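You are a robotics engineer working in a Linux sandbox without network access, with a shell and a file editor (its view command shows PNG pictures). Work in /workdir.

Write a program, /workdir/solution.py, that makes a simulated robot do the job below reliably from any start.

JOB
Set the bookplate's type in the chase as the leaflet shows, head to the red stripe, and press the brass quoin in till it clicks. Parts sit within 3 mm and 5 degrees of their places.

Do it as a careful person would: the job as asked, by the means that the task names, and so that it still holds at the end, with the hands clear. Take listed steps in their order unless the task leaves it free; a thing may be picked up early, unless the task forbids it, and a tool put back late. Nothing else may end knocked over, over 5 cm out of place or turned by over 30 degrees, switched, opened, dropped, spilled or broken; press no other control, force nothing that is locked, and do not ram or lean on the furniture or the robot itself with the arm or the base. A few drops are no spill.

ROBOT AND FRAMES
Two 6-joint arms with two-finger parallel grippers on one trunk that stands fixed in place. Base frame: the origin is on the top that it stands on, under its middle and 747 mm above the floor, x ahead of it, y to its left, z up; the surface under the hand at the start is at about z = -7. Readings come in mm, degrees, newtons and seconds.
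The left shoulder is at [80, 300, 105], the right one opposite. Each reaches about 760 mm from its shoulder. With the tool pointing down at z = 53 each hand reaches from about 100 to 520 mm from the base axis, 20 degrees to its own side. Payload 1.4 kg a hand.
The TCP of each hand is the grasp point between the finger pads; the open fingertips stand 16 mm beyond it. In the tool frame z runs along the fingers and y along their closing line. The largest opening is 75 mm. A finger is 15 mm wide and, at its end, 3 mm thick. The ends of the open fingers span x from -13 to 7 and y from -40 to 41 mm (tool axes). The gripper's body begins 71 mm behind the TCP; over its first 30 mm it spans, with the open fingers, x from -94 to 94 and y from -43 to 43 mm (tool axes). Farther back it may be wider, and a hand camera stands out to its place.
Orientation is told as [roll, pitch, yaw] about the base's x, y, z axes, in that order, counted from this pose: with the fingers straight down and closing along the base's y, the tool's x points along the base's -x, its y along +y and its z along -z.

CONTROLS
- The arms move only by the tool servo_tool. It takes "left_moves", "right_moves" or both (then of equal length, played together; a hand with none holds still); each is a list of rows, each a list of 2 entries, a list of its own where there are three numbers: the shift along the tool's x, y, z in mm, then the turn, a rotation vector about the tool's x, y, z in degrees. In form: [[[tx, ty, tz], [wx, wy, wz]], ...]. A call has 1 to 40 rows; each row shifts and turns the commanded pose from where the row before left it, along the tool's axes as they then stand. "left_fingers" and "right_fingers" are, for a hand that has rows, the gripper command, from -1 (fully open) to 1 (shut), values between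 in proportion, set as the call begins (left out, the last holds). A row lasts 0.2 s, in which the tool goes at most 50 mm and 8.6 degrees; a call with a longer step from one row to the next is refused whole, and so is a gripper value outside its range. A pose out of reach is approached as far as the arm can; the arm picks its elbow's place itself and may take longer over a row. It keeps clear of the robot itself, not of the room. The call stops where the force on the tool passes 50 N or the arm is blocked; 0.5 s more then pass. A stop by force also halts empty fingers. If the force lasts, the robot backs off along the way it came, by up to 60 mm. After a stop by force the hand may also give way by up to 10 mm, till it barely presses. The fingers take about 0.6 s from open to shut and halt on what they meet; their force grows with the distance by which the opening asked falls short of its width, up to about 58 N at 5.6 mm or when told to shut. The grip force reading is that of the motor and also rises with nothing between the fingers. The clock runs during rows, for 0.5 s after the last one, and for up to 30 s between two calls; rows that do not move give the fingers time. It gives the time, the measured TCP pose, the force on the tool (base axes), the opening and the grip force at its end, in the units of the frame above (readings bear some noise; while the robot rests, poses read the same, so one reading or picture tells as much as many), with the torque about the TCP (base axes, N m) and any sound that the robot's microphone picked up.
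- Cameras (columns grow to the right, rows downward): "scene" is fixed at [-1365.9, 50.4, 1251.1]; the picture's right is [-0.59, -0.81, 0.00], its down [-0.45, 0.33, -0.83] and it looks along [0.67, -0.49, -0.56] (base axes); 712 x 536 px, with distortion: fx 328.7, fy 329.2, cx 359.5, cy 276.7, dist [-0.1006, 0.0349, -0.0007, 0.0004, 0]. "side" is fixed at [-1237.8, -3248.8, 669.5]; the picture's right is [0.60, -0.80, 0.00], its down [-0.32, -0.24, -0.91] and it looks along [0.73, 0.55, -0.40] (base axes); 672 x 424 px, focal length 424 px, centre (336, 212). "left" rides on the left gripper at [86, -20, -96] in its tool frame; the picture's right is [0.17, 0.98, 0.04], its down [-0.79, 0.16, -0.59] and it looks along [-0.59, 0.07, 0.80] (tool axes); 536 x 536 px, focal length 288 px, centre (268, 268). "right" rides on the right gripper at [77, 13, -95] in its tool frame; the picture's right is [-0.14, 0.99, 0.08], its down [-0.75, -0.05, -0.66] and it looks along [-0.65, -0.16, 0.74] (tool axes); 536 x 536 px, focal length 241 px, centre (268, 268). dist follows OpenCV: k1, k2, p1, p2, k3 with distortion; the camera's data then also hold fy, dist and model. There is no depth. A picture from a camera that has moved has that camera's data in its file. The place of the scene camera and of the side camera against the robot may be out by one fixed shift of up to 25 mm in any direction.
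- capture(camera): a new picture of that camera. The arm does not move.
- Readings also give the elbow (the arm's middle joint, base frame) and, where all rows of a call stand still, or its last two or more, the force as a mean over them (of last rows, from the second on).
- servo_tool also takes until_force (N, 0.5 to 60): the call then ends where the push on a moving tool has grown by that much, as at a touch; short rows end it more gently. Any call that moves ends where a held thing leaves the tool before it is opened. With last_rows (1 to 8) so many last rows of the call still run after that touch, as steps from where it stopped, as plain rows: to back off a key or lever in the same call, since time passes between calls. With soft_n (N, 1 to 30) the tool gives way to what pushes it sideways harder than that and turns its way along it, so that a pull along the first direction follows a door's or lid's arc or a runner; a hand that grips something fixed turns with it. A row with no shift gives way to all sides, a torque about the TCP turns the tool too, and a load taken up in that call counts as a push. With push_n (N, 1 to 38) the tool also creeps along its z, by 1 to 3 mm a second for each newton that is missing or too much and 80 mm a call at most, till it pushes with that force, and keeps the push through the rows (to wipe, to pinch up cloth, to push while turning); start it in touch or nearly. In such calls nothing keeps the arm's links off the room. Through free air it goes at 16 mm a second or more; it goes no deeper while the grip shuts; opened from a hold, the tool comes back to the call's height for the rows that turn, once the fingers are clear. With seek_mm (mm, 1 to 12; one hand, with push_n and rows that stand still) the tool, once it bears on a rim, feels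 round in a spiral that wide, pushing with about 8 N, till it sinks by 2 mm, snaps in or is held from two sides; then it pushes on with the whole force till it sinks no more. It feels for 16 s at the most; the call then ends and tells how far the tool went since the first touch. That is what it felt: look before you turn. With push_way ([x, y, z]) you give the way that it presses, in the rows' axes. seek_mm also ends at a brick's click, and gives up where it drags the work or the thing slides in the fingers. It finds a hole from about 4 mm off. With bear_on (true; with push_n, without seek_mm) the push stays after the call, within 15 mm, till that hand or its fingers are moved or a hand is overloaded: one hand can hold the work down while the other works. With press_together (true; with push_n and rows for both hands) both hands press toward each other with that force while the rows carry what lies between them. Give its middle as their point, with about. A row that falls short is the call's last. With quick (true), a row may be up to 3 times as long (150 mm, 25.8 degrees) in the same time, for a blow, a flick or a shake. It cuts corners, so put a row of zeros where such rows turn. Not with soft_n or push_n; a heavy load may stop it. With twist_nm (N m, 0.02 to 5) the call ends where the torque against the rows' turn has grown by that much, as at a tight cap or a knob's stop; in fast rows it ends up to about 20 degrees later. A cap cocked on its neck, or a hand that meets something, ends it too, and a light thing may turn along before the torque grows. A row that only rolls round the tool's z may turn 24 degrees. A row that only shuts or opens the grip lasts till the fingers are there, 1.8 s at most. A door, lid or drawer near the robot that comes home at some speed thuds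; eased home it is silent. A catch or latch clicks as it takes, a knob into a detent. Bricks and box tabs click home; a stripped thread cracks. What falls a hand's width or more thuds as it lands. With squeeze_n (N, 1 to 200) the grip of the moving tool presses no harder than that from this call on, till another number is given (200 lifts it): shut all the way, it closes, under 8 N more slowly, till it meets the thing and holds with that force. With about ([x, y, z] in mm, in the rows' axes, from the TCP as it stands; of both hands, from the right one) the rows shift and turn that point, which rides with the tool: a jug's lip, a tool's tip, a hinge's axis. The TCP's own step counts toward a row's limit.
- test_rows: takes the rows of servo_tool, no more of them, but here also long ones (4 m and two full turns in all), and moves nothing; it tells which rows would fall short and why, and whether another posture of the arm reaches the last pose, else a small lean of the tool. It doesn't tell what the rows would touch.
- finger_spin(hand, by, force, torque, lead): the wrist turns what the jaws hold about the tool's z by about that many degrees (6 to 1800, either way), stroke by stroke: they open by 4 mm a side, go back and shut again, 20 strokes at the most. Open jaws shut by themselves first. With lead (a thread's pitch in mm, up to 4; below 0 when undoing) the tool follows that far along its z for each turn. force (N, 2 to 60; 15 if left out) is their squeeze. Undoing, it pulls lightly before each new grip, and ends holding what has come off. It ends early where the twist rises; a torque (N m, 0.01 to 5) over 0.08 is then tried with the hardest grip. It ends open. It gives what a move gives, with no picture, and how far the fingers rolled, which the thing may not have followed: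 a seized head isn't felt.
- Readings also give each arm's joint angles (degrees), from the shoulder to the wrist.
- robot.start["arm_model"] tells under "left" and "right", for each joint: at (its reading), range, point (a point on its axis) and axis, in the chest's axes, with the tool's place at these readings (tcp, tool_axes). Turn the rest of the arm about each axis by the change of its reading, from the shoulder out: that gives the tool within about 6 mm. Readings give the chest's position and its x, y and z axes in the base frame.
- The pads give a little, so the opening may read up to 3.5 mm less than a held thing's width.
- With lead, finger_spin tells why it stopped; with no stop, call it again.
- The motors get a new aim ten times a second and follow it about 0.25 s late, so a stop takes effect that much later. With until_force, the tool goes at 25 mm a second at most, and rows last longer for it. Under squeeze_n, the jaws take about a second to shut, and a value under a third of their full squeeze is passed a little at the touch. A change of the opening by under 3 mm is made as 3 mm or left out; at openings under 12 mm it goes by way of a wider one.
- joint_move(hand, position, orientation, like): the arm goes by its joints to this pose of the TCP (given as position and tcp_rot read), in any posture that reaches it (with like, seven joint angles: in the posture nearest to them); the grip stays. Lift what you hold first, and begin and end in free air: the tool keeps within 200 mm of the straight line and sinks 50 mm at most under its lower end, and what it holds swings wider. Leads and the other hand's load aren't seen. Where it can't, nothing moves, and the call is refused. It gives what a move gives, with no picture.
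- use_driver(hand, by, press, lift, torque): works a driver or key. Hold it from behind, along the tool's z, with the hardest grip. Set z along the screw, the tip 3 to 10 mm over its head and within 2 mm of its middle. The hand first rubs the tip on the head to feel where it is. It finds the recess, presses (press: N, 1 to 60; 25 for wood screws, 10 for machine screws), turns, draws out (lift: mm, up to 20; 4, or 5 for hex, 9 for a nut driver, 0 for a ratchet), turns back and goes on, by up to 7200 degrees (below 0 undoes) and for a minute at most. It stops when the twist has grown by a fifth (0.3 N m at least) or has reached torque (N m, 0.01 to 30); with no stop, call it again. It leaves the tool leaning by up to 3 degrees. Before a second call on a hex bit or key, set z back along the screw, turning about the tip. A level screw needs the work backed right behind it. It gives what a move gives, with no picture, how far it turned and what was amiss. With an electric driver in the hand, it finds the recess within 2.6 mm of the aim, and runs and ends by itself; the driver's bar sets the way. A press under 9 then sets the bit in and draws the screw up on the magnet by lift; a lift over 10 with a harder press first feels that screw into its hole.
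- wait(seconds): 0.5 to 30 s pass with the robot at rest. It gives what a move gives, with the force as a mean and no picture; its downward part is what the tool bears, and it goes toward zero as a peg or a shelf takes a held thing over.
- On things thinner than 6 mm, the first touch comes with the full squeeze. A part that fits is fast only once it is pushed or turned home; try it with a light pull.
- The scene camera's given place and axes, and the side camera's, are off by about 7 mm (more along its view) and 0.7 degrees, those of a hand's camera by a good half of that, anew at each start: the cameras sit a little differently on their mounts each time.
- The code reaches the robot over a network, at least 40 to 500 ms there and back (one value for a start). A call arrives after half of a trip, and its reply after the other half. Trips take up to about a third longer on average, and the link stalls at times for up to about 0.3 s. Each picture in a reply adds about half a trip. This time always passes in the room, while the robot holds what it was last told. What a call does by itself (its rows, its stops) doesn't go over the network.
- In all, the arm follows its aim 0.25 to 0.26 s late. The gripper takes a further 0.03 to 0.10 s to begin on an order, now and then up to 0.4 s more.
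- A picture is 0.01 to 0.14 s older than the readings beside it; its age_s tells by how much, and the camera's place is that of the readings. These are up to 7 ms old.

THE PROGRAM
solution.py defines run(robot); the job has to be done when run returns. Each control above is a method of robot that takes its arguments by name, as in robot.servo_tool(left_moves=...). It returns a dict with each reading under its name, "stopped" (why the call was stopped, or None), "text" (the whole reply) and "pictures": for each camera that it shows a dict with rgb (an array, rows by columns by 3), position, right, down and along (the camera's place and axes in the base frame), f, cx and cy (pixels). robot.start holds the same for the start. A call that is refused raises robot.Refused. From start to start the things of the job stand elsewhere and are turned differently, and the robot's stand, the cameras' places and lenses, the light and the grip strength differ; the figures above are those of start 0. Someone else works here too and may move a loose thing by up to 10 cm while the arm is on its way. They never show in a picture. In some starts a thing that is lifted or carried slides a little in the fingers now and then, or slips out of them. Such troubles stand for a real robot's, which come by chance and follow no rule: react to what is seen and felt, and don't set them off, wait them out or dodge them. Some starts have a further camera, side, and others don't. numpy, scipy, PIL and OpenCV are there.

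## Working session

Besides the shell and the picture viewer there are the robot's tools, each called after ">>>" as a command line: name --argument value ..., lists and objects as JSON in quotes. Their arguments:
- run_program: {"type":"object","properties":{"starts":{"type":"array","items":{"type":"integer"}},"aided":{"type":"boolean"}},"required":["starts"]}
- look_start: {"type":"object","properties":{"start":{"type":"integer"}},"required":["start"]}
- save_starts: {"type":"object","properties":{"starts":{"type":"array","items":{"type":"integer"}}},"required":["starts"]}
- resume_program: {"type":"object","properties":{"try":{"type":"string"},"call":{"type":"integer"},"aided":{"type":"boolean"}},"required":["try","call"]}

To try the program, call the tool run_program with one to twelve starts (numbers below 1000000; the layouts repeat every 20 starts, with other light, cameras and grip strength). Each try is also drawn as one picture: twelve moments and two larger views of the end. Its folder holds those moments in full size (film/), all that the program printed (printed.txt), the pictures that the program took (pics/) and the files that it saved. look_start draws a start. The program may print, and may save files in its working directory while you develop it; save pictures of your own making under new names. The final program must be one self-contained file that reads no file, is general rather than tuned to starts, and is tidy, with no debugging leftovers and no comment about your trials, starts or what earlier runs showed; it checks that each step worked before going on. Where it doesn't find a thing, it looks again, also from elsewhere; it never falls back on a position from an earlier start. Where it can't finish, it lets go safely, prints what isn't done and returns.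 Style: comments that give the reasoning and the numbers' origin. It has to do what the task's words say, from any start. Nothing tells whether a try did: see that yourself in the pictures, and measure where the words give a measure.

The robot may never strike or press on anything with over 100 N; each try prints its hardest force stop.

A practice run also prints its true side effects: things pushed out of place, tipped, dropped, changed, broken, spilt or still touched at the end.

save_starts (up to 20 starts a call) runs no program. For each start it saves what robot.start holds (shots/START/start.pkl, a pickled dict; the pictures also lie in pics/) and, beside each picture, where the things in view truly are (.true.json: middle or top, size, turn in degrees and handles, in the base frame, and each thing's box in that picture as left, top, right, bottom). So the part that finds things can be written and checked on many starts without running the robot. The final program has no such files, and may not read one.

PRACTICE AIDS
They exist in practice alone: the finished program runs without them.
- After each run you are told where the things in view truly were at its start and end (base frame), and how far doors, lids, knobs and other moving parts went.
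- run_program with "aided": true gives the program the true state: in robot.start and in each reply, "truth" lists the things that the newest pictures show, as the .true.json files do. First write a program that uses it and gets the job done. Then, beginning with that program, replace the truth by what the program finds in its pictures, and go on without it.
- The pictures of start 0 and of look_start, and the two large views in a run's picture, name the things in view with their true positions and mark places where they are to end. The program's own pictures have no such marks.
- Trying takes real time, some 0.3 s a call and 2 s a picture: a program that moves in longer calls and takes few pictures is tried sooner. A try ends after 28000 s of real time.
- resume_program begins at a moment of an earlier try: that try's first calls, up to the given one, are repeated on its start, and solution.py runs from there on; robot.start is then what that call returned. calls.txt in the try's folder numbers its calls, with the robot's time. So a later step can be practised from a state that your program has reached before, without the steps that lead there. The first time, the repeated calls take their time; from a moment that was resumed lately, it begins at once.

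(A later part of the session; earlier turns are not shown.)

```bash
cd /workdir/dev && wc -l src/* && cat src/90_job*
```

```text
   187 src/10_geometry.py
   195 src/20_view.py
   187 src/30_edges.py
   145 src/40_hand.py
   192 src/50_arm.py
   192 src/60_parts.py
   223 src/70_find.py
   225 src/75_stock.py
   164 src/80_room.py
   291 src/85_plan.py
   498 src/90_job.py
  2499 total
# ======================================================================================
# Looking about, taking parts and putting them down
# ======================================================================================

# Postures of the left arm (mirrored for the right) from which its camera sees its half of the
# mat. The hand stays high and near its own foot, where nothing tall stands.
SURVEY = np.array([[10, -20, 100, 85, 15, 85], [20, -20, 100, 85, -15, 85], [-10, -30, 115, 85, -30, 105],
                   [-30, 5, 87, 85, 0, 10], [-35, -10, 92, 85, 0, -80], [-20, -30, 112, 85, 30, -110],
                   [0, -25, 112, 85, 0, 0]])
ASIDE = np.array([6, 0, 0, -8, 0, 6])  # a tour that is made again looks from elsewhere


def hover_for(thing):
    """How far over its grip the hand is clear of a part; a strip on its end needs more than the others."""
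    return max(HOVER, 0.75 * np.ptp(thing.corners[:, 2]))


class Hands:
    """Both arms, of which one works at a time while the other is parked."""

    def __init__(self, robot):
        self.arms = [Arm(robot, side) for side in SIDE]
        self.room = self.stock = None
        self.in_hand = self.width = self.taken_from = None  # of the held part
        self.trying, self.shunned = np.eye(4), []  # the tool pose now being worked at, and those that went wrong
        self.asides = itertools.cycle([0, ASIDE, ASIDE * [-1, 1, 1, 2, 1, -1]])

    def tour(self):
        """Each arm's views from the survey postures."""
        surveys, postures = [], np.r_[SURVEY + next(self.asides), [PARKED]]
        for arm in self.arms:
            surveys.append([])
            for posture in arm.mirrored(postures):
                arm.travel([posture], FULL_OPENING)
                surveys[-1].append(arm.snap())
        return surveys

    def survey(self):
        """Calibrate both arms on the mat's ruling, and find everything."""
        for arm in self.arms:
            arm.travel([arm.mirrored(PARKED)], FULL_OPENING)
        surveys = [views + [arm.first_view] for arm, views in zip(self.arms, self.tour())]
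        calibrate(self.arms, surveys)
        views = [view for views in surveys for view in views if view.on_grid]
        self.room = Room(views, self.arm.grid)
        self.stock = Stock(views, self.room.leaflet)
        for arm, views in zip(self.arms, surveys): [keep(self, view, arm) for view in views]  #D

    def look(self):
        view = self.arm.look()
        self.room.take_in(view)
        if self.stock.held:
            self.see_held(view)
        keep(self, view, self.arm)  #D
        return view

    def see_held(self, view):
        """Follow the part in the fingers. Between them it can slide two ways and pivot."""
        held = self.stock.held
        pose, others = self.arm.pose @ self.in_hand, self.stock.screens(but=held)
        if not self.grips():
            raise Trouble(f"the {held.kind.name} has left the fingers")
        free = abs(self.in_hand[1, :3]) < 0.7
        stayed = fit_edges([view], held.shape, pose, [0.3] * 3 + [0.5] * 3 + [0], 2, others)
        guess = search_edges([view], held.shape, pose, np.r_[8 * free, 20 * ~free], others)
        slid = fit_edges([view], held.shape, guess, np.r_[0.3 + free, 0.5 + 2 * ~free, 0], 3, others)
        # One camera judges distance poorly, so a slip counts only if it also shows across the picture.
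        points = held.shape.pieces[:, 0][view.shows(carry(pose, held.shape.pieces[:, 0]))]
        pixels = norm(view.project(carry(slid.pose, points)) - view.project(carry(pose, points)))
        if slid.score > stayed.score + 0.08 or stayed.score < 0.45: say('  slip', to_vector(inv(pose) @ slid.pose).round(1), stayed.score, slid.score, pixels.mean(), self.arm.opening)  #D
        if slid.score > stayed.score + 0.12 and pixels.sum() > 2.5 * len(pixels):
            self.in_hand = inv(self.arm.pose) @ slid.pose
        held.pose = self.arm.pose @ self.in_hand

    def grips(self):
        return -4 < self.arm.opening - self.width < 5  # the pads give a little; a part held aslant seems wider

    def look_round(self, spot, sides=3):
        """Views of a spot from several sides, as far as the arms can get there."""
        tools = np.array([flat(*spot[:2], 15, yaw) @ TOOL_DOWN @ turn(1, tilt) @ shift(z=-far)
                          for yaw in range(0, 360, 20) for tilt in (-15, 0, 15, 30, 45) for far in (90, 130, 180)])
        views, planner = [], self.planner()
        prices = np.array([planner.price(arm, tools, FULL_OPENING) + tools[:, 2, 3] / 100 for arm in self.arms])
        eyes = np.array([(tools @ arm.mount)[:, :3, 3] for arm in self.arms])
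        while len(views) < sides and prices.min() < 6:
            changed = prices + [[arm is not self.arm] for arm in self.arms]
            a, t = np.unravel_index(changed.argmin(), prices.shape)
            with contextlib.suppress(NoWay):
                self.go(self.arms[a], tools[t], FULL_OPENING)
                views.append(self.look())
            prices += 5 * np.exp(-(norm(eyes[..., :2] - eyes[a, t, :2]) / 100) ** 2)
        return views

    def search(self):
        """Look for missing parts: over the whole bench from afar, then from near, place by place."""
        stock, views = self.stock, []
        self.park()
        for arm, own in zip(self.arms, self.tour()):
            for view in own:
                arm.locate(view)
            views += own
        stock.loose = [thing for thing in stock.loose if stock.surplus(thing.kind) <= 0]  # one may have been misread
        stock.update(views, np.r_[BENCH.mean(0), 0], norm(np.ptp(BENCH, axis=0)) / 2)
        for spot in [*stock.lumps, *level_grid(BENCH + [[110], [0]], 200, 0).reshape(-1, 3)]:
            if not stock.missing:
                return
            if views := self.look_round(spot, 2):
                stock.update(views, spot, 160)
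        if stock.missing:
            stock.spares = stock.spares or []  # from now on, any lump may be a block that lies on another face
            raise Trouble(f"the {stock.missing[0].name} cannot be found")

    # ---------------------------------------------------------------- moving

    def planner(self, but=None):
        self.room.settle(self.stock)
        return Planner(self.arms, self.room, self.stock, self.shunned, but)

    def travel(self, posture, opening=None):
        arm, held = self.arm, self.stock.held
        load = carry(self.in_hand, held.kind.body.pieces[::3, 0]) if held else np.zeros((0, 3))
        arm.travel(self.planner().route(arm, posture, arm.opening if opening is None else opening, load), opening)

    def park(self):
        self.travel(self.arm.mirrored(PARKED))

    def go(self, arm, pose, opening=None, above=0.0):
        """Bring a hand to a pose, or to so far above it; the other arm makes way first."""
        if arm is not self.arm:
            self.park()
            self.arm = arm
        self.trying = pose
        self.travel(arm.model.posture(raised(pose, above)), opening)

    def steer(self, point, goal, **how):
        """Move a frame that rides with the tool to a goal. Up to a degree of lean is left as it is:
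        so small a turn would be lost in the wrist's play, and the fingers would then miss."""
        lean = to_vector(self.arm.pose @ point @ inv(goal))[3:5]
        if norm(lean) < 1:
            goal = shift(*goal[:3, 3]) @ from_vector([0, 0, 0, *lean, 0]) @ shift(*-goal[:3, 3]) @ goal
        self.arm.move(goal @ inv(point), **how)

    def take(self, thing, hold, width):
        """From hovering over a part: look once more on the way down, grip it and lift it."""
        arm, stock = self.arm, self.stock
        self.steer(inv(hold), raised(thing.pose, 24))
        fit = fit_lying([self.look()], thing.shape, thing.pose, stock.screens(but=thing), reach=6)
        if fit.score < 0.3:
            raise Trouble(f"the {thing.kind.name} is no longer under the hand")
        self.steer(inv(hold), fit.pose, step=6, exact=True)
        arm.fingers(0)
        self.width, self.taken_from = width, fit.pose
        if not self.grips():
            raise Trouble(f"the fingers did not close on the {thing.kind.name}")
        # The fingers have centred and squared the part; along them it lies where it did.
        self.look()
        slip = to_vector(inv(arm.pose) @ fit.pose @ hold)
        self.in_hand = from_vector(slip * [1, 0, 1, 0, 1, 0]) @ inv(hold)
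        say('took', thing.kind.name, fit.score, slip.round(1), arm.opening - width)  #D
        stock.loose.remove(thing)
        stock.held = thing
        arm.move(raised(arm.pose, HOVER))
        axis = abs(self.in_hand[1, :3]).argmax()
        roll = np.degrees(np.arcsin(self.in_hand[2, axis] * np.sign(self.in_hand[1, axis])))
        if abs(roll) > 3:  # taken aslant, it may have righted itself between the fingers, or stuck
            view, spread = arm.look(), [0.5] * 3 + [1] * 3 + [0]
            self.in_hand = max(about_pad(turn(0, np.linspace(0, -roll, 4))) @ self.in_hand,
                               key=lambda way: fit_edges([view], thing.shape, arm.pose @ way, spread, 2).score)
            say('  roll', roll, '->', np.degrees(np.arcsin(self.in_hand[2, axis] * np.sign(self.in_hand[1, axis]))))  #D

    def clings(self, block):
        """True if a picture shows the block on either finger, rather than where it was stood."""
        view = self.arm.snap()
        self.arm.locate(view)
        tool, gap = view.pose @ inv(self.arm.mount), (self.arm.opening - self.width) / 2
        along = max(fit_edges([view], block.shape, tool @ shift(y=y) @ self.in_hand, [0.7] * 3 + [1] * 3 + [0], 2).score
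                    for y in (-gap, 0, gap))
        say('  cling', block.kind.name, along, refit_lying([view], block.shape, block.pose, 3, 3).score)  #D
        return along > max(0.35, refit_lying([view], block.shape, block.pose, 3, 3).score + 0.15)

    def let_go(self, spare):
        """Open the fingers by so much beyond the part, and lift the hand off it. A block is so light that it can cling
        to a finger. That is looked for while it is still between the chase's walls; it is then stripped off."""
        arm, thing, self.stock.held = self.arm, self.stock.held, None
        arm.fingers(self.width + spare, slack=14)
        down = arm.pose
        for deeper in (4, 6, 8) if thing.kind.ink else ():
            arm.move(raised(down, 10), step=4)
            if not self.clings(thing):
                break
            print(f"The {thing.kind.name} seems to cling to a finger and is stripped off.")
            arm.move(raised(down, -deeper), step=4, slack=14)
        arm.move(raised(down, hover_for(thing) - 4), step=8)

    def put_down(self, poses, extra=0.0):
        """Set the held part on the mat, at the cheapest of these poses (each at an `extra` price),
        and leaning a little if the hand finds that easier."""
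        arm, thing, poses, leans = self.arm, self.stock.held, np.array(poses), np.array([0, -7, 7, -15, 15])
        tools = poses @ inv(self.in_hand) @ about_pad(turn(1, leans))[:, None]
        tools[..., 2, 3] = -(tools[..., 2, :3] @ carry(self.in_hand, thing.shape.pieces[:, 0]).T).min(-1)
        prices = self.planner().price(arm, raised(tools, 3), self.width + 10) + extra
        prices += abs(leans[:, None]) * lean_price(thing.kind, poses)
        best = cheapest(prices, f"put the {thing.kind.name} down")
        say('put', prices[best], best)  #D
        pose, tool = poses[best[1]], tools[best]
        self.go(arm, tool, above=HOVER)
        if self.stock.strangers(self.look(), pose[:3, 3], thing.kind.size[0] / 2 + 25):
            raise Trouble(f"something lies where the {thing.kind.name} was to go")
        arm.move(raised(tool, 6))
        arm.move(raised(tool, -1), step=3, slack=12)
        thing.pose = pose
        self.stock.loose.append(thing)
        self.let_go(10)

    def put_aside(self):
        """Lay the held part on a free spot nearby, upright if the grip allows."""
        kind = self.stock.held.kind
        stops = self.planner().stops(kind, kind.stands())
        self.put_down(stops, norm(stops[:, :3, 3] - self.arm.pose[:3, 3]) / 300 - 2 * stops[:, 2, 2])

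    def shove(self, thing, hold, stop):
        self.arm.move(thing.pose @ hold, step=6, exact=True)
        self.stock.loose.remove(thing)
        self.arm.move(stop @ hold, step=5)
        self.arm.move(raised(stop @ hold, HOVER))
        self.stock.update(self.look_round(stop[:3, 3], 2), stop[:3, 3], 120)

    def plan(self, things, goals, by_mat):
        """The next step for the first of these parts that has one."""
        for thing in things[:-1]:
            with contextlib.suppress(NoWay):
                return self.planner(but=thing).next_step(thing, goals, by_mat)
        return self.planner(but=things[-1]).next_step(things[-1], goals, by_mat)

    def bring_on(self, things, goals, by_mat=False):
        """Take one of these parts a step toward the goal poses. True if it is now held as it has to be set."""
        step = self.plan(things, goals, by_mat)
        if step.price > 2:  # perhaps only because little has been seen of the room there
            self.look_round(step.thing.middle, 2)
            step = self.plan(things, goals, by_mat)
        thing, before = step.thing, step.thing.pose
        self.go(step.arm, before @ step.hold, step.opening, above=hover_for(thing))
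        view = self.look()
        self.stock.see_loose(view, thing)
        if not self.stock.see_head([view], thing):
            self.stock.see_head(self.look_round(thing.middle), thing)
            thing.lead += 1.5  # more looks would tell no more
            return False
        if self.stock.strangers(view, thing.middle, 100) or max(apart(before, thing.pose)) > 6:
            return False  # things lie otherwise than the plan had them
        if not step.opening:
            self.shove(thing, step.hold, step.stop)
            return False
        self.take(thing, step.hold, step.width)
        if step.stop is not None:
            self.put_down([step.stop])
        return step.stop is None

    def back_off(self):
        """After a trouble: get the hand into free air, and empty."""
        arm, stock = self.arm, self.stock
        if stock.held and not self.grips():
            stock.held = None
        low = HOVER + 12 - carry(arm.pose, PAD)[2]
        if low > 10 and not stock.held:
            arm.fingers(arm.opening + 6, slack=30)
        arm.lift(max(low, 12))
        if stock.held:
            self.put_aside()


# ======================================================================================
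# Setting the forme
# ======================================================================================

DIPS = {"reglet": (4, 0), "bar": (4, 10), "quoin": (6, 0)}  # the tilt and roll with which the long parts enter


class Job(Hands):
    PATIENCE = 14  # troubles that are put up with

    def near_place(self, slot, x, y, z, tilt=0.0, roll=0.0):
        """A part's pose at an offset from its place. `tilt` lowers its left end, `roll` its foot side."""
        return self.stock.chase.pose @ shift(*slot.place + [x, y, z]) @ turn(1, -tilt) @ turn(0, roll)

    def guide(self, slot, *offset, step=3.0, slack=14.0, exact=False):
        """Bring the held part to an offset from its place."""
        self.steer(self.in_hand, self.near_place(slot, *offset), step=step, slack=slack, exact=exact)

    def check(self, slot):
        """Look where the held part is, as an offset from its place."""
        self.stock.see_chase(self.look())
        say('  at', self.stock.offset(slot, self.stock.held.pose).round(1), 'lag', (self.arm.lag @ self.stock.chase.pose[:3, :3]).round(1))  #D
        return self.stock.offset(slot, self.stock.held.pose)

    def line_up(self, slot, x, y, z, tilt=0.0, roll=0.0, within=3.0):
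        for _ in range(3):
            self.guide(slot, x, y, z, tilt, roll, step=6, exact=within < 2)
            if norm((self.check(slot)[:3] - [x, y, z]) * [1, 1, 0.5]) < within:
                return

    def set_block(self, slot, x, y, top, wall):
        """Down beside its neighbour and then against it. A line's last block has no room for that on
        the floor, so it meets its neighbour above the wall and slides down along it."""
        level = wall + 4 if slot.closes_line else 3
        self.line_up(slot, x, y, top)
        self.guide(slot, x, y, level, step=5)
        self.guide(slot, -3.5, y, level)
        self.guide(slot, -2.5, y, -3)

    def dip_in(self, slot, y, wall):
        """A long part has a millimetre to spare at each end, less than the arm can be sure of. So it dips
        its left end in, feels the left wall with it, and comes down level along that."""
        tilt, roll = DIPS[slot.kind.name]
        level = wall + slot.kind.size[1] / 2 * np.sin(np.radians(roll))
        self.guide(slot, 3, y, level + 0.5, tilt, roll)
        self.guide(slot, -3.5, y, level + 0.5, tilt, roll)
        self.guide(slot, -3, y, level - 4, 0, roll)
        self.check(slot)  #D

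    def set_strip(self, slot, y, top, wall):
        """Above the walls a strip first sweeps the line before it to the head. Then it backs off, since
        a finger needs 3 to 5 mm there. The bar has only 5.5 mm to the shoulders: it enters leaning
        back, which keeps the finger off the type, and then slides down along them."""
        self.line_up(slot, 0, y, top)
        self.guide(slot, 0, y, wall + 4, step=5)
        self.guide(slot, 0, 3, wall + 4, step=2)
        for other in self.stock.filled:
            other.thing.pose = self.stock.chase.pose @ shift(*other.place)
        tilt, roll = DIPS[slot.kind.name]
        y = -3.2 if roll else -7
        self.guide(slot, 0, y, wall + 4)
        self.line_up(slot, 3, y, wall + 9, tilt, roll, within=1.8)
        self.dip_in(slot, y, wall)
        self.guide(slot, -2, -7.5, wall - 3, 0, roll)
        self.guide(slot, -1, -7.5, wall - 5)
        self.guide(slot, -1, -7, -3)

    def set_quoin(self, slot, top, wall):
        """Its tapered foot finds the way between bar and wall. It is then pressed harder and harder,
        by aiming deeper and deeper, till it is heard. The soft arm makes nearly 2 N of each mm, so 40 N at most."""
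        y = (self.stock.offset(self.stock.slots[-2])[1] - 1.5) / 2  # the middle of the pocket, which is 1.5 mm wider
        self.arm.heard = ""
        self.line_up(slot, 3, y, top, *DIPS["quoin"], within=1.2)
        self.dip_in(slot, y, wall)
        self.guide(slot, -1, y, 2)
        for depth in (5, 10, 15, 20, 24):
            _, _, z, _, tilt, _ = self.check(slot)
            if depth > 10 and (z > wall - 3 or (z > 3 and abs(tilt) > 5)):
                break  # it rides on an edge, and more force would not help
            self.guide(slot, -0.5, y, z - depth, step=2, slack=32)
            say('  press', depth, self.arm.robot.last[self.arm.side + '_ft_force'], 'snap' in self.arm.heard)  #D
            if "snap" in self.arm.heard or "click" in self.arm.heard:
                return self.guide(slot, -0.5, y, -2)
        raise Trouble("the quoin did not click")

    def set_in(self, slot):
        stock, kind = self.stock, slot.kind
        wall, top = stock.chase.rim - stock.chase.floor, stock.chase.type_top - stock.chase.floor + 5
        beside = [other for other in stock.filled if other.line == slot.line]
        ahead = [other for other in stock.filled if other.line == slot.line - 1]
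        # It comes down 4 mm from its neighbour, and 8 mm from the line before, where a finger needs room.
        x = 4 + (stock.extent(beside)[1][0] - slot.place[0] + kind.size[0] / 2 if beside else -1)
        y = -8 + (stock.extent(ahead)[0][1] - slot.place[1] - kind.size[1] / 2 if ahead else 0)
        self.go(self.arm, stock.chase.pose @ shift(*slot.place + [x, y, 0]) @ inv(self.in_hand), above=top + 12)
        self.check(slot)
        if kind.ink:
            self.set_block(slot, x, y, top, wall)
        elif kind.name == "quoin":
            self.set_quoin(slot, top, wall)
        else:
            self.set_strip(slot, y + 3, top, wall)
        x, y, z, _, _, yaw = self.check(slot)
        if z > wall / 2:
            raise Trouble(f"the {kind.name} did not go down")
        slot.thing = stock.held
        slot.thing.pose = stock.chase.pose @ flat(*slot.place + [x, y, 0], yaw)
        self.let_go(3.5 if kind.name == "bar" else 5.5)
        self.see_forme(slot)

    def see_forme(self, slot):
        """Look at the slot's line, and at the one before if that may have been pushed."""
        first = slot.line - (not slot.kind.ink)
        if astray := self.stock.see_set([self.look()], [other for other in self.stock.filled if other.line >= first]):
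            raise Trouble(f"the {astray[0].kind.name} does not stand as it was set")

    def push_home(self, slot):
        """Push a strip toward the head with the shut fingers. They lean back so that their ends
        touch first, low down, where the push cannot tip it over."""
        stock = self.stock
        slot.pushes += 1
        x, y = stock.offset(slot)[:2]
        spot = slot.place + [x, -slot.kind.size[1] / 2 - 2.8, min(9, 0.6 * slot.kind.size[1])]
        turns, planner = pushing_turns([13, 7, 0]), self.planner()
        tools = stock.chase.pose @ shift(*spot + [0, y - 4, 0]) @ turns
        prices = np.array([planner.price(arm, tools, 0, in_chase=True) + 0.5 * (arm is not self.arm) for arm in self.arms])
        a, t = cheapest(prices - 15 * turns[:, 1, 2], f"push the {slot.kind.name} home")
        say('push', slot.kind.name, self.arms[a].side, t, prices.min())  #D

        def tips_to(y, z, step=12.0):
            self.steer(shift(*PAD), stock.chase.pose @ shift(*spot + [0, y, z]) @ turns[t] @ shift(*PAD), step=step)

        self.go(self.arms[a], tools[t], 0, above=40)
        stock.see_chase(self.look())
        tips_to(y - 4, 22)
        stock.see_chase(self.look())
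        tips_to(y - 4, 0, step=5)
        tips_to(3, 0, step=2)
        self.look(); say('  pushed', (self.arm.lag @ stock.chase.pose[:3, :3]).round(1), (inv(stock.chase.pose) @ self.arm.pose @ shift(*PAD))[:3, 3] - spot)  #D
        slot.thing.pose = stock.chase.pose @ shift(*slot.place + [x, 0, 0])
        tips_to(-4, 0, step=4)
        tips_to(-4, 42)
        self.arm.fingers(50)
        self.see_forme(slot)

    def advance(self):
        """Do the next thing that the state of the forme calls for. False once nothing is left."""
        stock = self.stock
        empty = [slot for slot in stock.slots if not slot.thing]
        if not empty:
            return False
        index = stock.slots.index(empty[0])
        slot, before = empty[0], stock.slots[index - 1]
        for later in stock.slots[index:]:
            if later.thing:  # set after a part that has since gone astray, so it has to come out again
                stock.loose.append(later.thing)
                later.thing = None
        in_the_way = [thing for thing in stock.loose if stock.chase.covers(thing.middle)]
        goals = [self.near_place(slot, 0, 0, 0), self.near_place(slot, 3, -5, 0, *DIPS.get(slot.kind.name, ()))]
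        if stock.missing:
            self.search()
        elif in_the_way:
            self.bring_on(sorted(in_the_way, key=lambda thing: -thing.middle[2]), goals, by_mat=True)
        elif before.kind.name in ("reglet", "bar") and stock.offset(before)[1] < -1.2 - 0.4 * before.pushes:
            self.push_home(before)  # a gap that outlasts the pushing is more likely an error of sight
        else:
            things = [thing for thing in stock.loose if thing.kind is slot.kind]
            if self.bring_on(sorted(things, key=lambda thing: -thing.score), goals):
                self.set_in(slot)
        return True

    def recover(self, trouble):
        spot = getattr(trouble, "spot", None)
        spot = (carry(self.arm.pose, PAD) if spot is None else spot) * [1, 1, 0]
        self.shunned.append(self.trying)
        self.back_off()
        self.stock.update(self.look_round(spot), spot, 160)

    def inspect(self):
        """Measure the locked forme from two sides, and tell what is not within 3 mm and 5 degrees of its place."""
        stock = self.stock
        astray = stock.see_set(self.look_round(stock.chase.pose[:3, 3], 2), stock.slots)
        for slot in stock.slots:
            offset = stock.offset(slot)
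            if slot in astray or norm(offset[:3]) > 3 or norm(offset[3:]) > 5:
                print(f"Not done: the {slot.kind.name} in line {slot.line + 1} does not seem to be at its place.")

    def work(self):
        troubles, upset, steps = 0, None, collections.Counter()
        while True:
            try:
                if not self.stock:
                    self.survey()
                elif upset:
                    self.recover(upset)
                elif not self.advance():
                    self.inspect()
                    return self.park()
                upset = None
                steps[len(self.stock.filled)] += 1
                if steps[len(self.stock.filled)] % 10 == 0:  # no part needs so many
                    raise Trouble("the work makes no headway")
            except MISHAPS as trouble:
                say('Trouble', repr(trouble), [f.name for f in traceback.extract_tb(trouble.__traceback__)][1:])  #D
                troubles, upset = troubles + 1, trouble
                if troubles > 10: raise  #D
                if troubles > self.PATIENCE:
                    raise
                print(f"Looking again, because {trouble}.")

    def give_up(self, trouble):
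        """Empty the hand and draw it back, as far as that can still be done, and tell what is left."""
        left = [slot.kind.name for slot in self.stock.slots if not slot.thing] if self.stock else sum(FORME, [])
        print(f"Not done, because {trouble}. Still to be set: {', '.join(left) or 'nothing'}.")
        if self.stock:
            for action in (self.back_off, lambda: self.stock.held and self.put_down([self.taken_from]), self.park):
                with contextlib.suppress(*MISHAPS):
                    action()


def run(robot):
    robot = Spy(robot)  #D
    job = Job(robot)
    try:
        job.work()
    except MISHAPS as trouble:
        job.give_up(trouble)
```

```bash
cd /workdir/dev && cat src/75_stock* && cat ed.py && cat build.py && cat o.sh
```

```text
# ======================================================================================
# Keeping track of what is where
# ======================================================================================

def nearest_way(pose, other):
    """The pose or its half turn, whichever is nearer to the other."""
    return min(pose, pose @ turn(2, 180), key=lambda way: apart(way, other)[1])


class Slot:
    """A place in the forme (its middle on the floor, in the chase's axes) and the part that is set there."""

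    def __init__(self, kind, line, place, closes_line):
        self.kind, self.line, self.place, self.closes_line = kind, line, np.array(place), closes_line
        self.thing, self.pushes = None, 0


class Stock:
    """The chase and the parts as last seen: loose, held, or set in their slots."""

    def __init__(self, views, leaflet):
        self.chase, self.leaflet = find_chase(views), leaflet
        self.kinds = make_kinds(self.chase.scale)
        # The spare letters vary in size by themselves.
        self.letters = [self.kinds[name] for name in BLOCKS]
        self.letters += [make_block(name, size * self.chase.scale) for name in "FP" for size in (0.9, 1.1)]
        self.slots, self.loose, self.held = [], [], None
        self.lumps = []  # where something wooden lies that could not be read
        self.spares = None  # those of them that were left when all blocks had first been found
        y = self.chase.head
        for line, names in enumerate(FORME):
            sizes = np.array([self.kinds[name].size for name in names])
            xs = np.cumsum(sizes[:, 0]) - sizes[:, 0] / 2 - sizes[:, 0].sum() / 2
            self.slots += [Slot(self.kinds[name], line, [x, y - sizes[0, 1] / 2, self.chase.floor], x == xs[-1])
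                           for name, x in zip(names, xs)]
            y -= sizes[0, 1]
        self.add_new(views, BENCH)

    @property
    def filled(self):
        return [slot for slot in self.slots if slot.thing]

    @property
    def lying(self):
        return self.loose + [slot.thing for slot in self.filled]

    @property
    def missing(self):
        return [kind for kind in self.kinds.values() if self.surplus(kind) < 0]

    def surplus(self, kind):
        """How many more of a kind are known than the forme needs."""
        known = sum(thing.kind is kind for thing in self.lying + [self.held] if thing)
        return known - sum(slot.kind is kind for slot in self.slots)

    def screens(self, but=None):
        """What may hide something else from a camera."""
        return [(thing.shape, thing.pose) for thing in self.lying + [self.chase, self.held] if thing not in (but, None)]

    def is_new(self, point, margin=4.0):
        """True if nothing known takes up this point."""
        local, boxes = carry(inv(self.chase.pose), point), self.chase.shape.boxes
        in_chase = ((local > boxes[:, 0]) & (local < boxes[:, 1])).all(1).any()
        return not (in_chase or self.leaflet.hides(point)) and all(thing.distance_to(point) > margin for thing in self.lying)

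    def offset(self, slot, pose=None):
        """Shift and turn of a pose (or of the slot's part) from the slot's place, in the chase's axes."""
        local = shift(*-slot.place) @ inv(self.chase.pose) @ (slot.thing.pose if pose is None else pose)
        return to_vector(nearest_way(local, np.eye(4)) if slot.kind.either_way else local)

    def extent(self, slots):
        """The corners of the set parts' common bounds, in the chase's axes."""
        points = carry(inv(self.chase.pose), np.concatenate([slot.thing.corners for slot in slots]))
        return points.min(0), points.max(0)

    # ---------------------------------------------------------------- close to where it was

    def see_loose(self, view, thing):
        kind, others = thing.kind, self.screens(but=thing)
        upright = bool(kind.ink) and thing.pose[2, 2] > 0.999
        if upright:
            found = read_block(view, self.letters, thing.middle, 15, thing.pose[2, 3], others)
        else:
            found = best_way([view], kind, refit_lying([view], kind.body, thing.pose, 10, 8, others).pose, others)
        say('see', kind.name, view.on_grid, to_vector(inv(thing.pose) @ found.pose).round(1), found.score)  #D
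        if found.score < 0.48 or found.kind is not kind:
            self.loose.remove(thing)
            raise Trouble(f"the {kind.name} is not where it was")
        thing.pose = nearest_way(found.pose, thing.pose) if kind.either_way or upright and kind.twinned else found.pose
        self.lumps = [spot for spot in self.lumps if self.is_new(spot, 12)]

    def see_head(self, views, thing):
        """Tell an upright S's or X's head from its foot; False while that is in doubt.
        All near views have a say. One gives the S's right way a lead of 2.2 +- 0.7."""
        if not thing.kind.twinned or thing.pose[2, 2] < 0.999:
            return True
        others = self.screens(but=thing)
        for view in views:
            pose = refit_lying([view], thing.shape, thing.pose, 3, 0, others).pose
            thing.lead += head_lead(view, thing.kind, pose, others)
        say('  lead', thing.kind.name, thing.lead)  #D
        if thing.lead < 0:
            thing.pose, thing.lead = thing.pose @ turn(2, 180), -thing.lead
        return thing.lead > 1.2

    def strangers(self, view, spot, radius):
        """Note wooden things near a spot that were not known. True if there are any."""
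        spots = [other for other in patches([view], around(spot, radius + 40), warmth, self.screens())
                 if norm((other - spot)[:2]) < radius and self.is_new(other, 12)
                 and all(norm(other - lump) > 25 for lump in self.lumps)]
        if spots: say('strangers', spots)  #D
        self.lumps += spots
        return bool(spots)

    def move_chase(self, pose):
        for slot in self.filled:
            slot.thing.pose = pose @ inv(self.chase.pose) @ slot.thing.pose
        self.chase.pose = pose

    def see_chase(self, view):
        chase, others = self.chase, self.screens(but=self.chase)
        guess = flat(*chase.pose[:2, 3], 0, yaw_of(chase.pose))
        guess = search_edges([view], chase.shape, guess, np.array([10, 10, 0, 0, 0, 4]), others)
        fit = fit_edges([view], chase.shape, guess, [3, 3, 1, 0.4, 0.4, 2, 0], others=others)
        if apart(chase.pose, fit.pose)[0] > 1.2 or fit.score < 0.5 or not view.on_grid: say('  chase', view.on_grid, to_vector(inv(chase.pose) @ fit.pose).round(1), fit.score)  #D
        if fit.score < 0.35:
            raise Trouble("the chase is not where it was")
        self.move_chase(fit.pose)

    def see_set(self, views, slots):
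        """Fit the chase and these slots' parts anew, view by view, since the views' own places differ by a
        millimetre or so. Gives the slots whose parts some view misses and none bears out."""
        best, bar = {}, self.slots[-2]
        for view in views:
            self.see_chase(view)
            for slot in slots[::-1]:
                thing, others = slot.thing, self.screens(but=slot.thing)
                # A neighbour's edges can pass for a part's own. So a long step has to fit clearly better,
                # and there has to be room for it, which the bar takes away.
                near, far = (refit_lying([view], thing.shape, thing.pose, [3, mm, 0], 4, others) for mm in (2, 9))
                has_room = not bar.thing or slot is bar
                fit = far if has_room and far.score > near.score + 0.08 else near
                # In poor light a letter's edges fade, yet it can still be read.
                score = max(fit.score, face_match(view, thing.kind, fit.pose) - 0.2 if thing.kind.ink else 0)
                if fit.count > (0.15 if score > 0.3 else 0.25) * len(thing.shape.pieces) and score > best.get(slot, -1):
                    best[slot] = score
                    if score > 0.3:
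                        thing.pose = fit.pose
        say('  forme', ' '.join('%s %.1f %.1f %.0f (%.1f)' % (s.kind.name, *self.offset(s)[[0, 1, 5]], best.get(s, 0)) for s in slots if s.thing))  #D
        return [slot for slot, score in best.items() if score <= 0.3]

    # ---------------------------------------------------------------- anywhere in an area

    def is_gone(self, views, thing, shape):
        fit = fit_lying(views, shape, thing.pose, self.screens(but=thing), reach=3)
        return fit.count > 0.3 * len(shape.pieces) and fit.score < 0.35

    def update(self, views, spot, radius):
        """Bring everything round a spot up to date."""
        chase, area = self.chase, np.clip(around(spot, radius), *BENCH)
        if chase.covers(spot, radius) and self.is_gone(views, chase, chase.shape):
            self.move_chase(find_chase(views, around(chase.pose[:, 3], 260), [chase.scale]).pose)
        gone = [thing for thing in self.loose if norm(thing.middle - spot) < radius
                and self.is_gone(best_views(views, thing.corners, 3), thing, thing.kind.body)]
        say('gone', [thing.kind.name for thing in gone])  #D
        self.loose = [thing for thing in self.loose if thing not in gone]
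        at_chase = best_views(views, carry(chase.pose, chase.shape.pieces[:, 0]), 3) if chase.covers(spot, 100) else []
        for slot in self.see_set(at_chase[::-1], self.filled):
            slot.thing = None
        self.add_new(views, area, at_chase)
        for slot, thing in itertools.product(self.slots, self.loose):
            # So near its place, a part will be squared up by those that are set after it.
            wanted = not slot.thing and thing.kind is slot.kind
            if wanted and (abs(self.offset(slot, thing.pose)) < [5, 16, 3, 5, 5, 10]).all():
                self.loose.remove(thing)
                slot.thing = thing

    def add_new(self, views, area, at_chase=()):
        """Read the upright blocks that are not known yet, then look for whatever is still missing:
        on the mat, and in the views `at_chase` also in, on and against the chase."""
        spots = patches(views, area, warmth, self.screens())
        self.read(views, spots)
        if any(kind.ink for kind in self.missing):
            self.read(views, patches(views, area, contrast, self.screens()))
        for kind in sorted(self.missing, key=lambda kind: bool(kind.ink)):
            if not kind.ink:
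                self.seek(views, kind, [area], at_chase)
            elif self.spares is not None:  # till then, a spare letter on its side could pass for the block
                self.seek(views, kind, [around(spot, 50) for spot in spots if self.is_new(spot, 12)], at_chase)
        self.lumps = [spot for spot in self.lumps if (np.clip(spot[:2], *area) != spot[:2]).any()]
        self.lumps += [spot for spot in spots if self.is_new(spot, 12)]
        if self.spares is None and not any(kind.ink for kind in self.missing):
            self.spares = list(self.lumps)
        say('stock', self.chase.scale, ' '.join('%s:%.2f%s' % (b.kind.name, b.score, '' if b.pose[2, 2] > .99 else b.pose[2, :3].round(1)) for b in self.loose if b.score < .8 or b.pose[2, 2] < .99), 'missing', [k.name for k in self.missing], 'lumps', len(self.lumps))  #D

    def read(self, views, spots):
        """Note the upright blocks at these spots. A letter that is half behind a finger could be any."""
        reads = [(read_block(view, self.letters, spot, 20), view) for spot in spots if self.is_new(spot)
                 for view in best_views(views, spot + corners(*centred(36, 36, 8)), 2)]
        for block, view in sorted(reads, key=lambda pair: -pair[0].score):
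            clear = block.score > 0.72 and view.shows(carry(block.pose, block.kind.face(1.5)[0])).mean() > 0.8
            if clear and self.is_new(block.middle, 6) and not self.chase.covers(block.middle):
                self.loose.append(block)

    def seek(self, views, kind, areas, at_chase):
        """Look for a part that lies any way up."""
        chase, known = self.chase, (self.screens(), self.is_new)
        found = [thing for area in areas for thing in find_level(views, kind, area, 0.0, *known)
                 if not kind.ink or all(norm(thing.middle - spot) > 18 for spot in self.spares)]
        for floor in (chase.floor, chase.rim, chase.type_top) if at_chase else ():
            found += find_level(at_chase, kind, around(chase.pose[:, 3], 170), floor, *known)
            for thing in find_leaning(at_chase, kind, around(chase.pose[:, 3], 199), floor, *known):
                found.append(Thing(kind, thing.pose, thing.score - 0.1))  # so free a fit scores that much more by chance
        for view, slot in itertools.product(at_chase, self.slots):
            if kind.ink and slot.kind is kind and not slot.thing:  # among its neighbours only its letter stands out
                block = read_block(view, [kind], carry(chase.pose, slot.place), 8, chase.floor, self.screens())
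                found += [Thing(kind, block.pose, block.score - 0.1)] if self.is_new(block.middle) else []
        for thing in found:
            # Wood and brass are mostly warmer than what is round them; the bar is as grey as the mat.
            outward = thing.corners - thing.middle
            inner, outer = (hue_at(views, thing.middle + share * outward) for share in (0.3, [2, 2, 0]))
            thing.score += np.clip(0.3 * (inner - outer).sum() - 0.04, -0.05, 0.05) * (-1 if kind.name == "bar" else 1)
        self.loose += sorted((thing for thing in found if thing.score > 0.5), key=lambda thing: thing.score)[-1:]


import glob
def _f(key): return glob.glob(f'/workdir/dev/src/{key}*')[0]
def sub(key,old,new):
    p=_f(key);s=open(p).read();assert s.count(old)==1,(key,s.count(old),old[:60]);open(p,'w').write(s.replace(old,new))
def span(key,a,b,new):
    p=_f(key);s=open(p).read();assert s.count(a)==1,(key,s.count(a),a);i=s.index(a);j=s.index(b,i+1) if b else len(s);open(p,'w').write(s[:i]+new+s[j:])
import glob,sys
s=''.join(open(f).read() for f in sorted(glob.glob('/workdir/dev/src/*.py'))).rstrip()+'\n'
if len(sys.argv)==1: s=''.join(l for l in s.splitlines(True) if not l.rstrip().endswith('#D'))
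for f in sys.argv[1:]: s+='\n\n'+open('/workdir/dev/'+f).read()
open('/workdir/solution.py','w').write(s);compile(s,'s','exec');print(len(s.splitlines()),'lines')
#!/bin/bash
# o.sh start [pattern]
d=$(ls -d /workdir/runs/*_start$1 | tail -1)
grep -E "${2:-.}" $d/out.txt | sed 's/  */ /g; s/\[ /[/g; s/ \]/]/g; s/-0\. /0 /g; s/\([0-9]\)\. /\1 /g' | cut -c1-220
```

```bash
cd /workdir/dev && ./o.sh 6014 | tail -60; ls ../runs | tail -30
```

```text
327 530 took I 0.71 [0.7 -0.4 0.2 0.2 -0.5 0.3] -1.05
330 537 at [5.2 -8.6 40.5 -0.1 -0.7 0.7] lag [-0.6 0.5 -0.6]
332 539 at [3.1 -9.3 28.9 0 -0.7 0.2] lag [0.1 0.9 -1.1]
336 544 at [-0.3 -8.4 -0.1 -0.3 -0.7 0.1] lag [-1.8 -0.3 -2.5]
339 547 cling I 0.34 0.62
341 549 forme S -0.7 -8.6 1 (0.6) I -0.5 -7.7 -1 (0.6) R -0.5 -8.7 -0 (0.7) B -0.6 -8.5 -0 (0.7) I -0.3 -8.6 -0 (0.8)
341 549 plan L left 1.76 take 0.3 [200 90.] 0 0 16.0
344 559 see L True [0 0.2 0 0 0 -0.4] 0.84
353 568 took L 0.8 [0.2 -0.4 -0.1 -0.1 -0.3 0.1] -0.77
354 570 put 0.07 (np.int64(0), np.int64(0))
361 581 cling L 0.33 0.58
362 583 plan L right 0.29 take 0.14 goal 0 0 16.0
365 593 see L True [-1.1 0.3 0 0 0 0.7] 0.85
371 599 took L 0.81 [0 0.4 -0.5 -0.1 -0.6 -0.1] -1.05
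374 606 at [4.7 -8.4 38.8 0.2 -0.5 0.3] lag [-0.4 0.4 0.5]
376 608 at [4.1 -8.7 27.7 0.2 -0.3 0.1] lag [-0.2 0.1 0.2]
380 613 at [0.4 -8.3 -0.2 0.2 -1.5 -0.1] lag [-3 0 -2.4]
383 616 cling L 0.42 0.62
385 618 forme S -0.3 -8.9 0 (0.6) I -0.4 -7.6 -2 (0.6) R -0.5 -8.6 -0 (0.7) B -0.5 -8.3 0 (0.7) I -0.5 -8.1 1 (0.6) L -0.4 -8.5 -0 (0.8)
385 618 plan bar right 0.95 take 0.33 goal 0 0 16.0
387 623 see bar True [-0.2 0.2 0 0 0 -0.] 0.75
392 628 took bar 0.85 [0.2 -0.3 -0.6 -0.1 -0.6 0.2] -1.03
395 634 at [2.4 -16 38.2 0.3 0.2 -0.5] lag [-0.2 -0.1 0.5]
397 636 slip [-0.9 0.2 -2.8 -0.2 -1.3 -0.3] 0.78 0.88 2.23 15.6
397 636 at [-0.8 -13.8 27.5 0.5 0.2 -0.2] lag [0.1 0.6 0.3]
405 646 at [3.6 -4.4 19.4 9.8 -4 0.5] lag [1.3 1.5 2.]
409 650 at [-9.2 -3.3 11 10.3 1.1 -0.2] lag [4.6 1.1 -0.8]
413 656 slip [-2.7 -0.1 -1.1 0 4.8 -0.] 0.62 0.9 3.84 15.6
413 656 at [-9.4 -5 5.2 1 6.4 0.] lag [4 -1.3 -7.2]
416 660 forme S -0.8 -0.4 1 (0.5) I -0.7 -0.4 0 (0.5) R -0.4 -0.6 -0 (0.6) B -0.4 -0.8 0 (0.6) I -0.3 -0.8 0 (0.5) L -0.3 -0.8 0 (0.7) bar -8.0 -5.0 -1 (0.6)
416 660 push bar right 8 0.59
423 668 pushed [0.9 2.4 1.5] [-2.1 0.96 -2.14]
427 673 forme S -0.9 -0.3 -0 (0.4) I -0.8 -0.3 -1 (0.4) R -0.5 -0.1 -0 (0.5) B -0.5 -0.3 -0 (0.4) I -0.5 -0.2 0 (0.5) L -0.4 -0.2 -1 (0.6) bar -7.8 1.8 -2 (0.7)
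427 673 plan quoin right 6.1 take 1.03 [298.31 125.6] 0 0 16.0
429 683 see quoin True [-0.4 0 0.1 0 -0.1 0.] 0.63
434 688 took quoin 0.76 [0.3 0.5 -0.5 0.1 -0.2 0.1] -0.85
435 690 put 0.37 (np.int64(0), np.int64(0))
441 702 plan quoin left 3.71 take 0.39 [290 140.] 0 0 16.0
441 702 route 12.1 2.7
444 716 see quoin True [-1.4 0 0 0 0 -0.] 0.66
453 724 took quoin 0.64 [1 0.9 -1 -0.4 -0.1 -0.2] -0.62
454 726 put 1.52 (np.int64(3), np.int64(0))
460 737 plan quoin left 0.77 take 0.13 goal 0 0 16.0
462 743 see quoin True [1.4 3 0 0 0 -0.1] 0.59
468 748 took quoin 0.68 [-0.1 0.2 0.4 0.5 -0.1 -0.2] -0.38
471 753 at [3.9 -10.8 40.1 -0.4 0 -0.2] lag [-1.3 0.9 -0.5]
473 755 at [2.1 -1.2 28.9 -0.5 -5.4 0.2] lag [0 0.4 -0.7]
476 757 at [2.9 0.4 27.8 -0.6 -5.5 -0.1] lag [0.6 0.6 -0.1]
480 763 at [-1.2 -1.2 6 -0.5 -1 -0.2] lag [-1.1 0.8 0.9]
482 764 at [-0.4 -1.3 1.4 -0.4 -0.1 -0.] lag [-0.7 1.2 0.6]
483 766 press 5 [-2.3, 1.8, 3.8] False
484 766 at [-0.6 -1 1.2 -0.4 0 -0.1] lag [-0.3 1.2 -3.7]
485 768 press 10 [-1.9, 1.0, 13.4] False
486 768 at [-0.9 -0.7 1.2 -0.2 0.3 -0.2] lag [0.3 1.1 -8.8]
487 770 press 15 [0.9, 0.4, 21.1] True
489 771 slip [3.4 0.5 2.8 -0.9 -1.1 0.4] 0.58 0.73 0.96 7.2
489 771 at [-0.9 -0.9 0 0 0.8 -0.2] lag [0.7 1 -3.]
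492 775 forme bar -8.0 -0.0 -0 (0.8) quoin -0.1 -1.1 0 (0.7)
493 780 route 15.16 3.01
497 789 forme star -0.7 -0.0 0 (0.8) X 0.0 0.0 -0 (0.6) E -0.4 -0.1 0 (0.6) star -0.4 -0.1 0 (0.8) reglet -0.6 0.8 2 (0.8) S -0.7 -0.2 0 (0.6) I -0.6 -0.2 -0 (0.5) R -0.5 -0.2 -0 (0.6) B -0.5 -0.2 0 (0.5) I -0.4 -0.1 -0 
035_start4012
035_start4013
035_start4014
035_start4018
035_start4019
035_start4021
036_start5000
036_start5001
036_start5003
036_start5004
036_start5005
036_start5006
036_start5007
036_start5011
036_start5015
036_start5016
036_start5017
036_start5022
037_start5000
037_start5015
037_start6002
037_start6008
037_start6009
037_start6010
037_start6012
037_start6013
037_start6014
037_start6016
037_start6018
037_start6019
```

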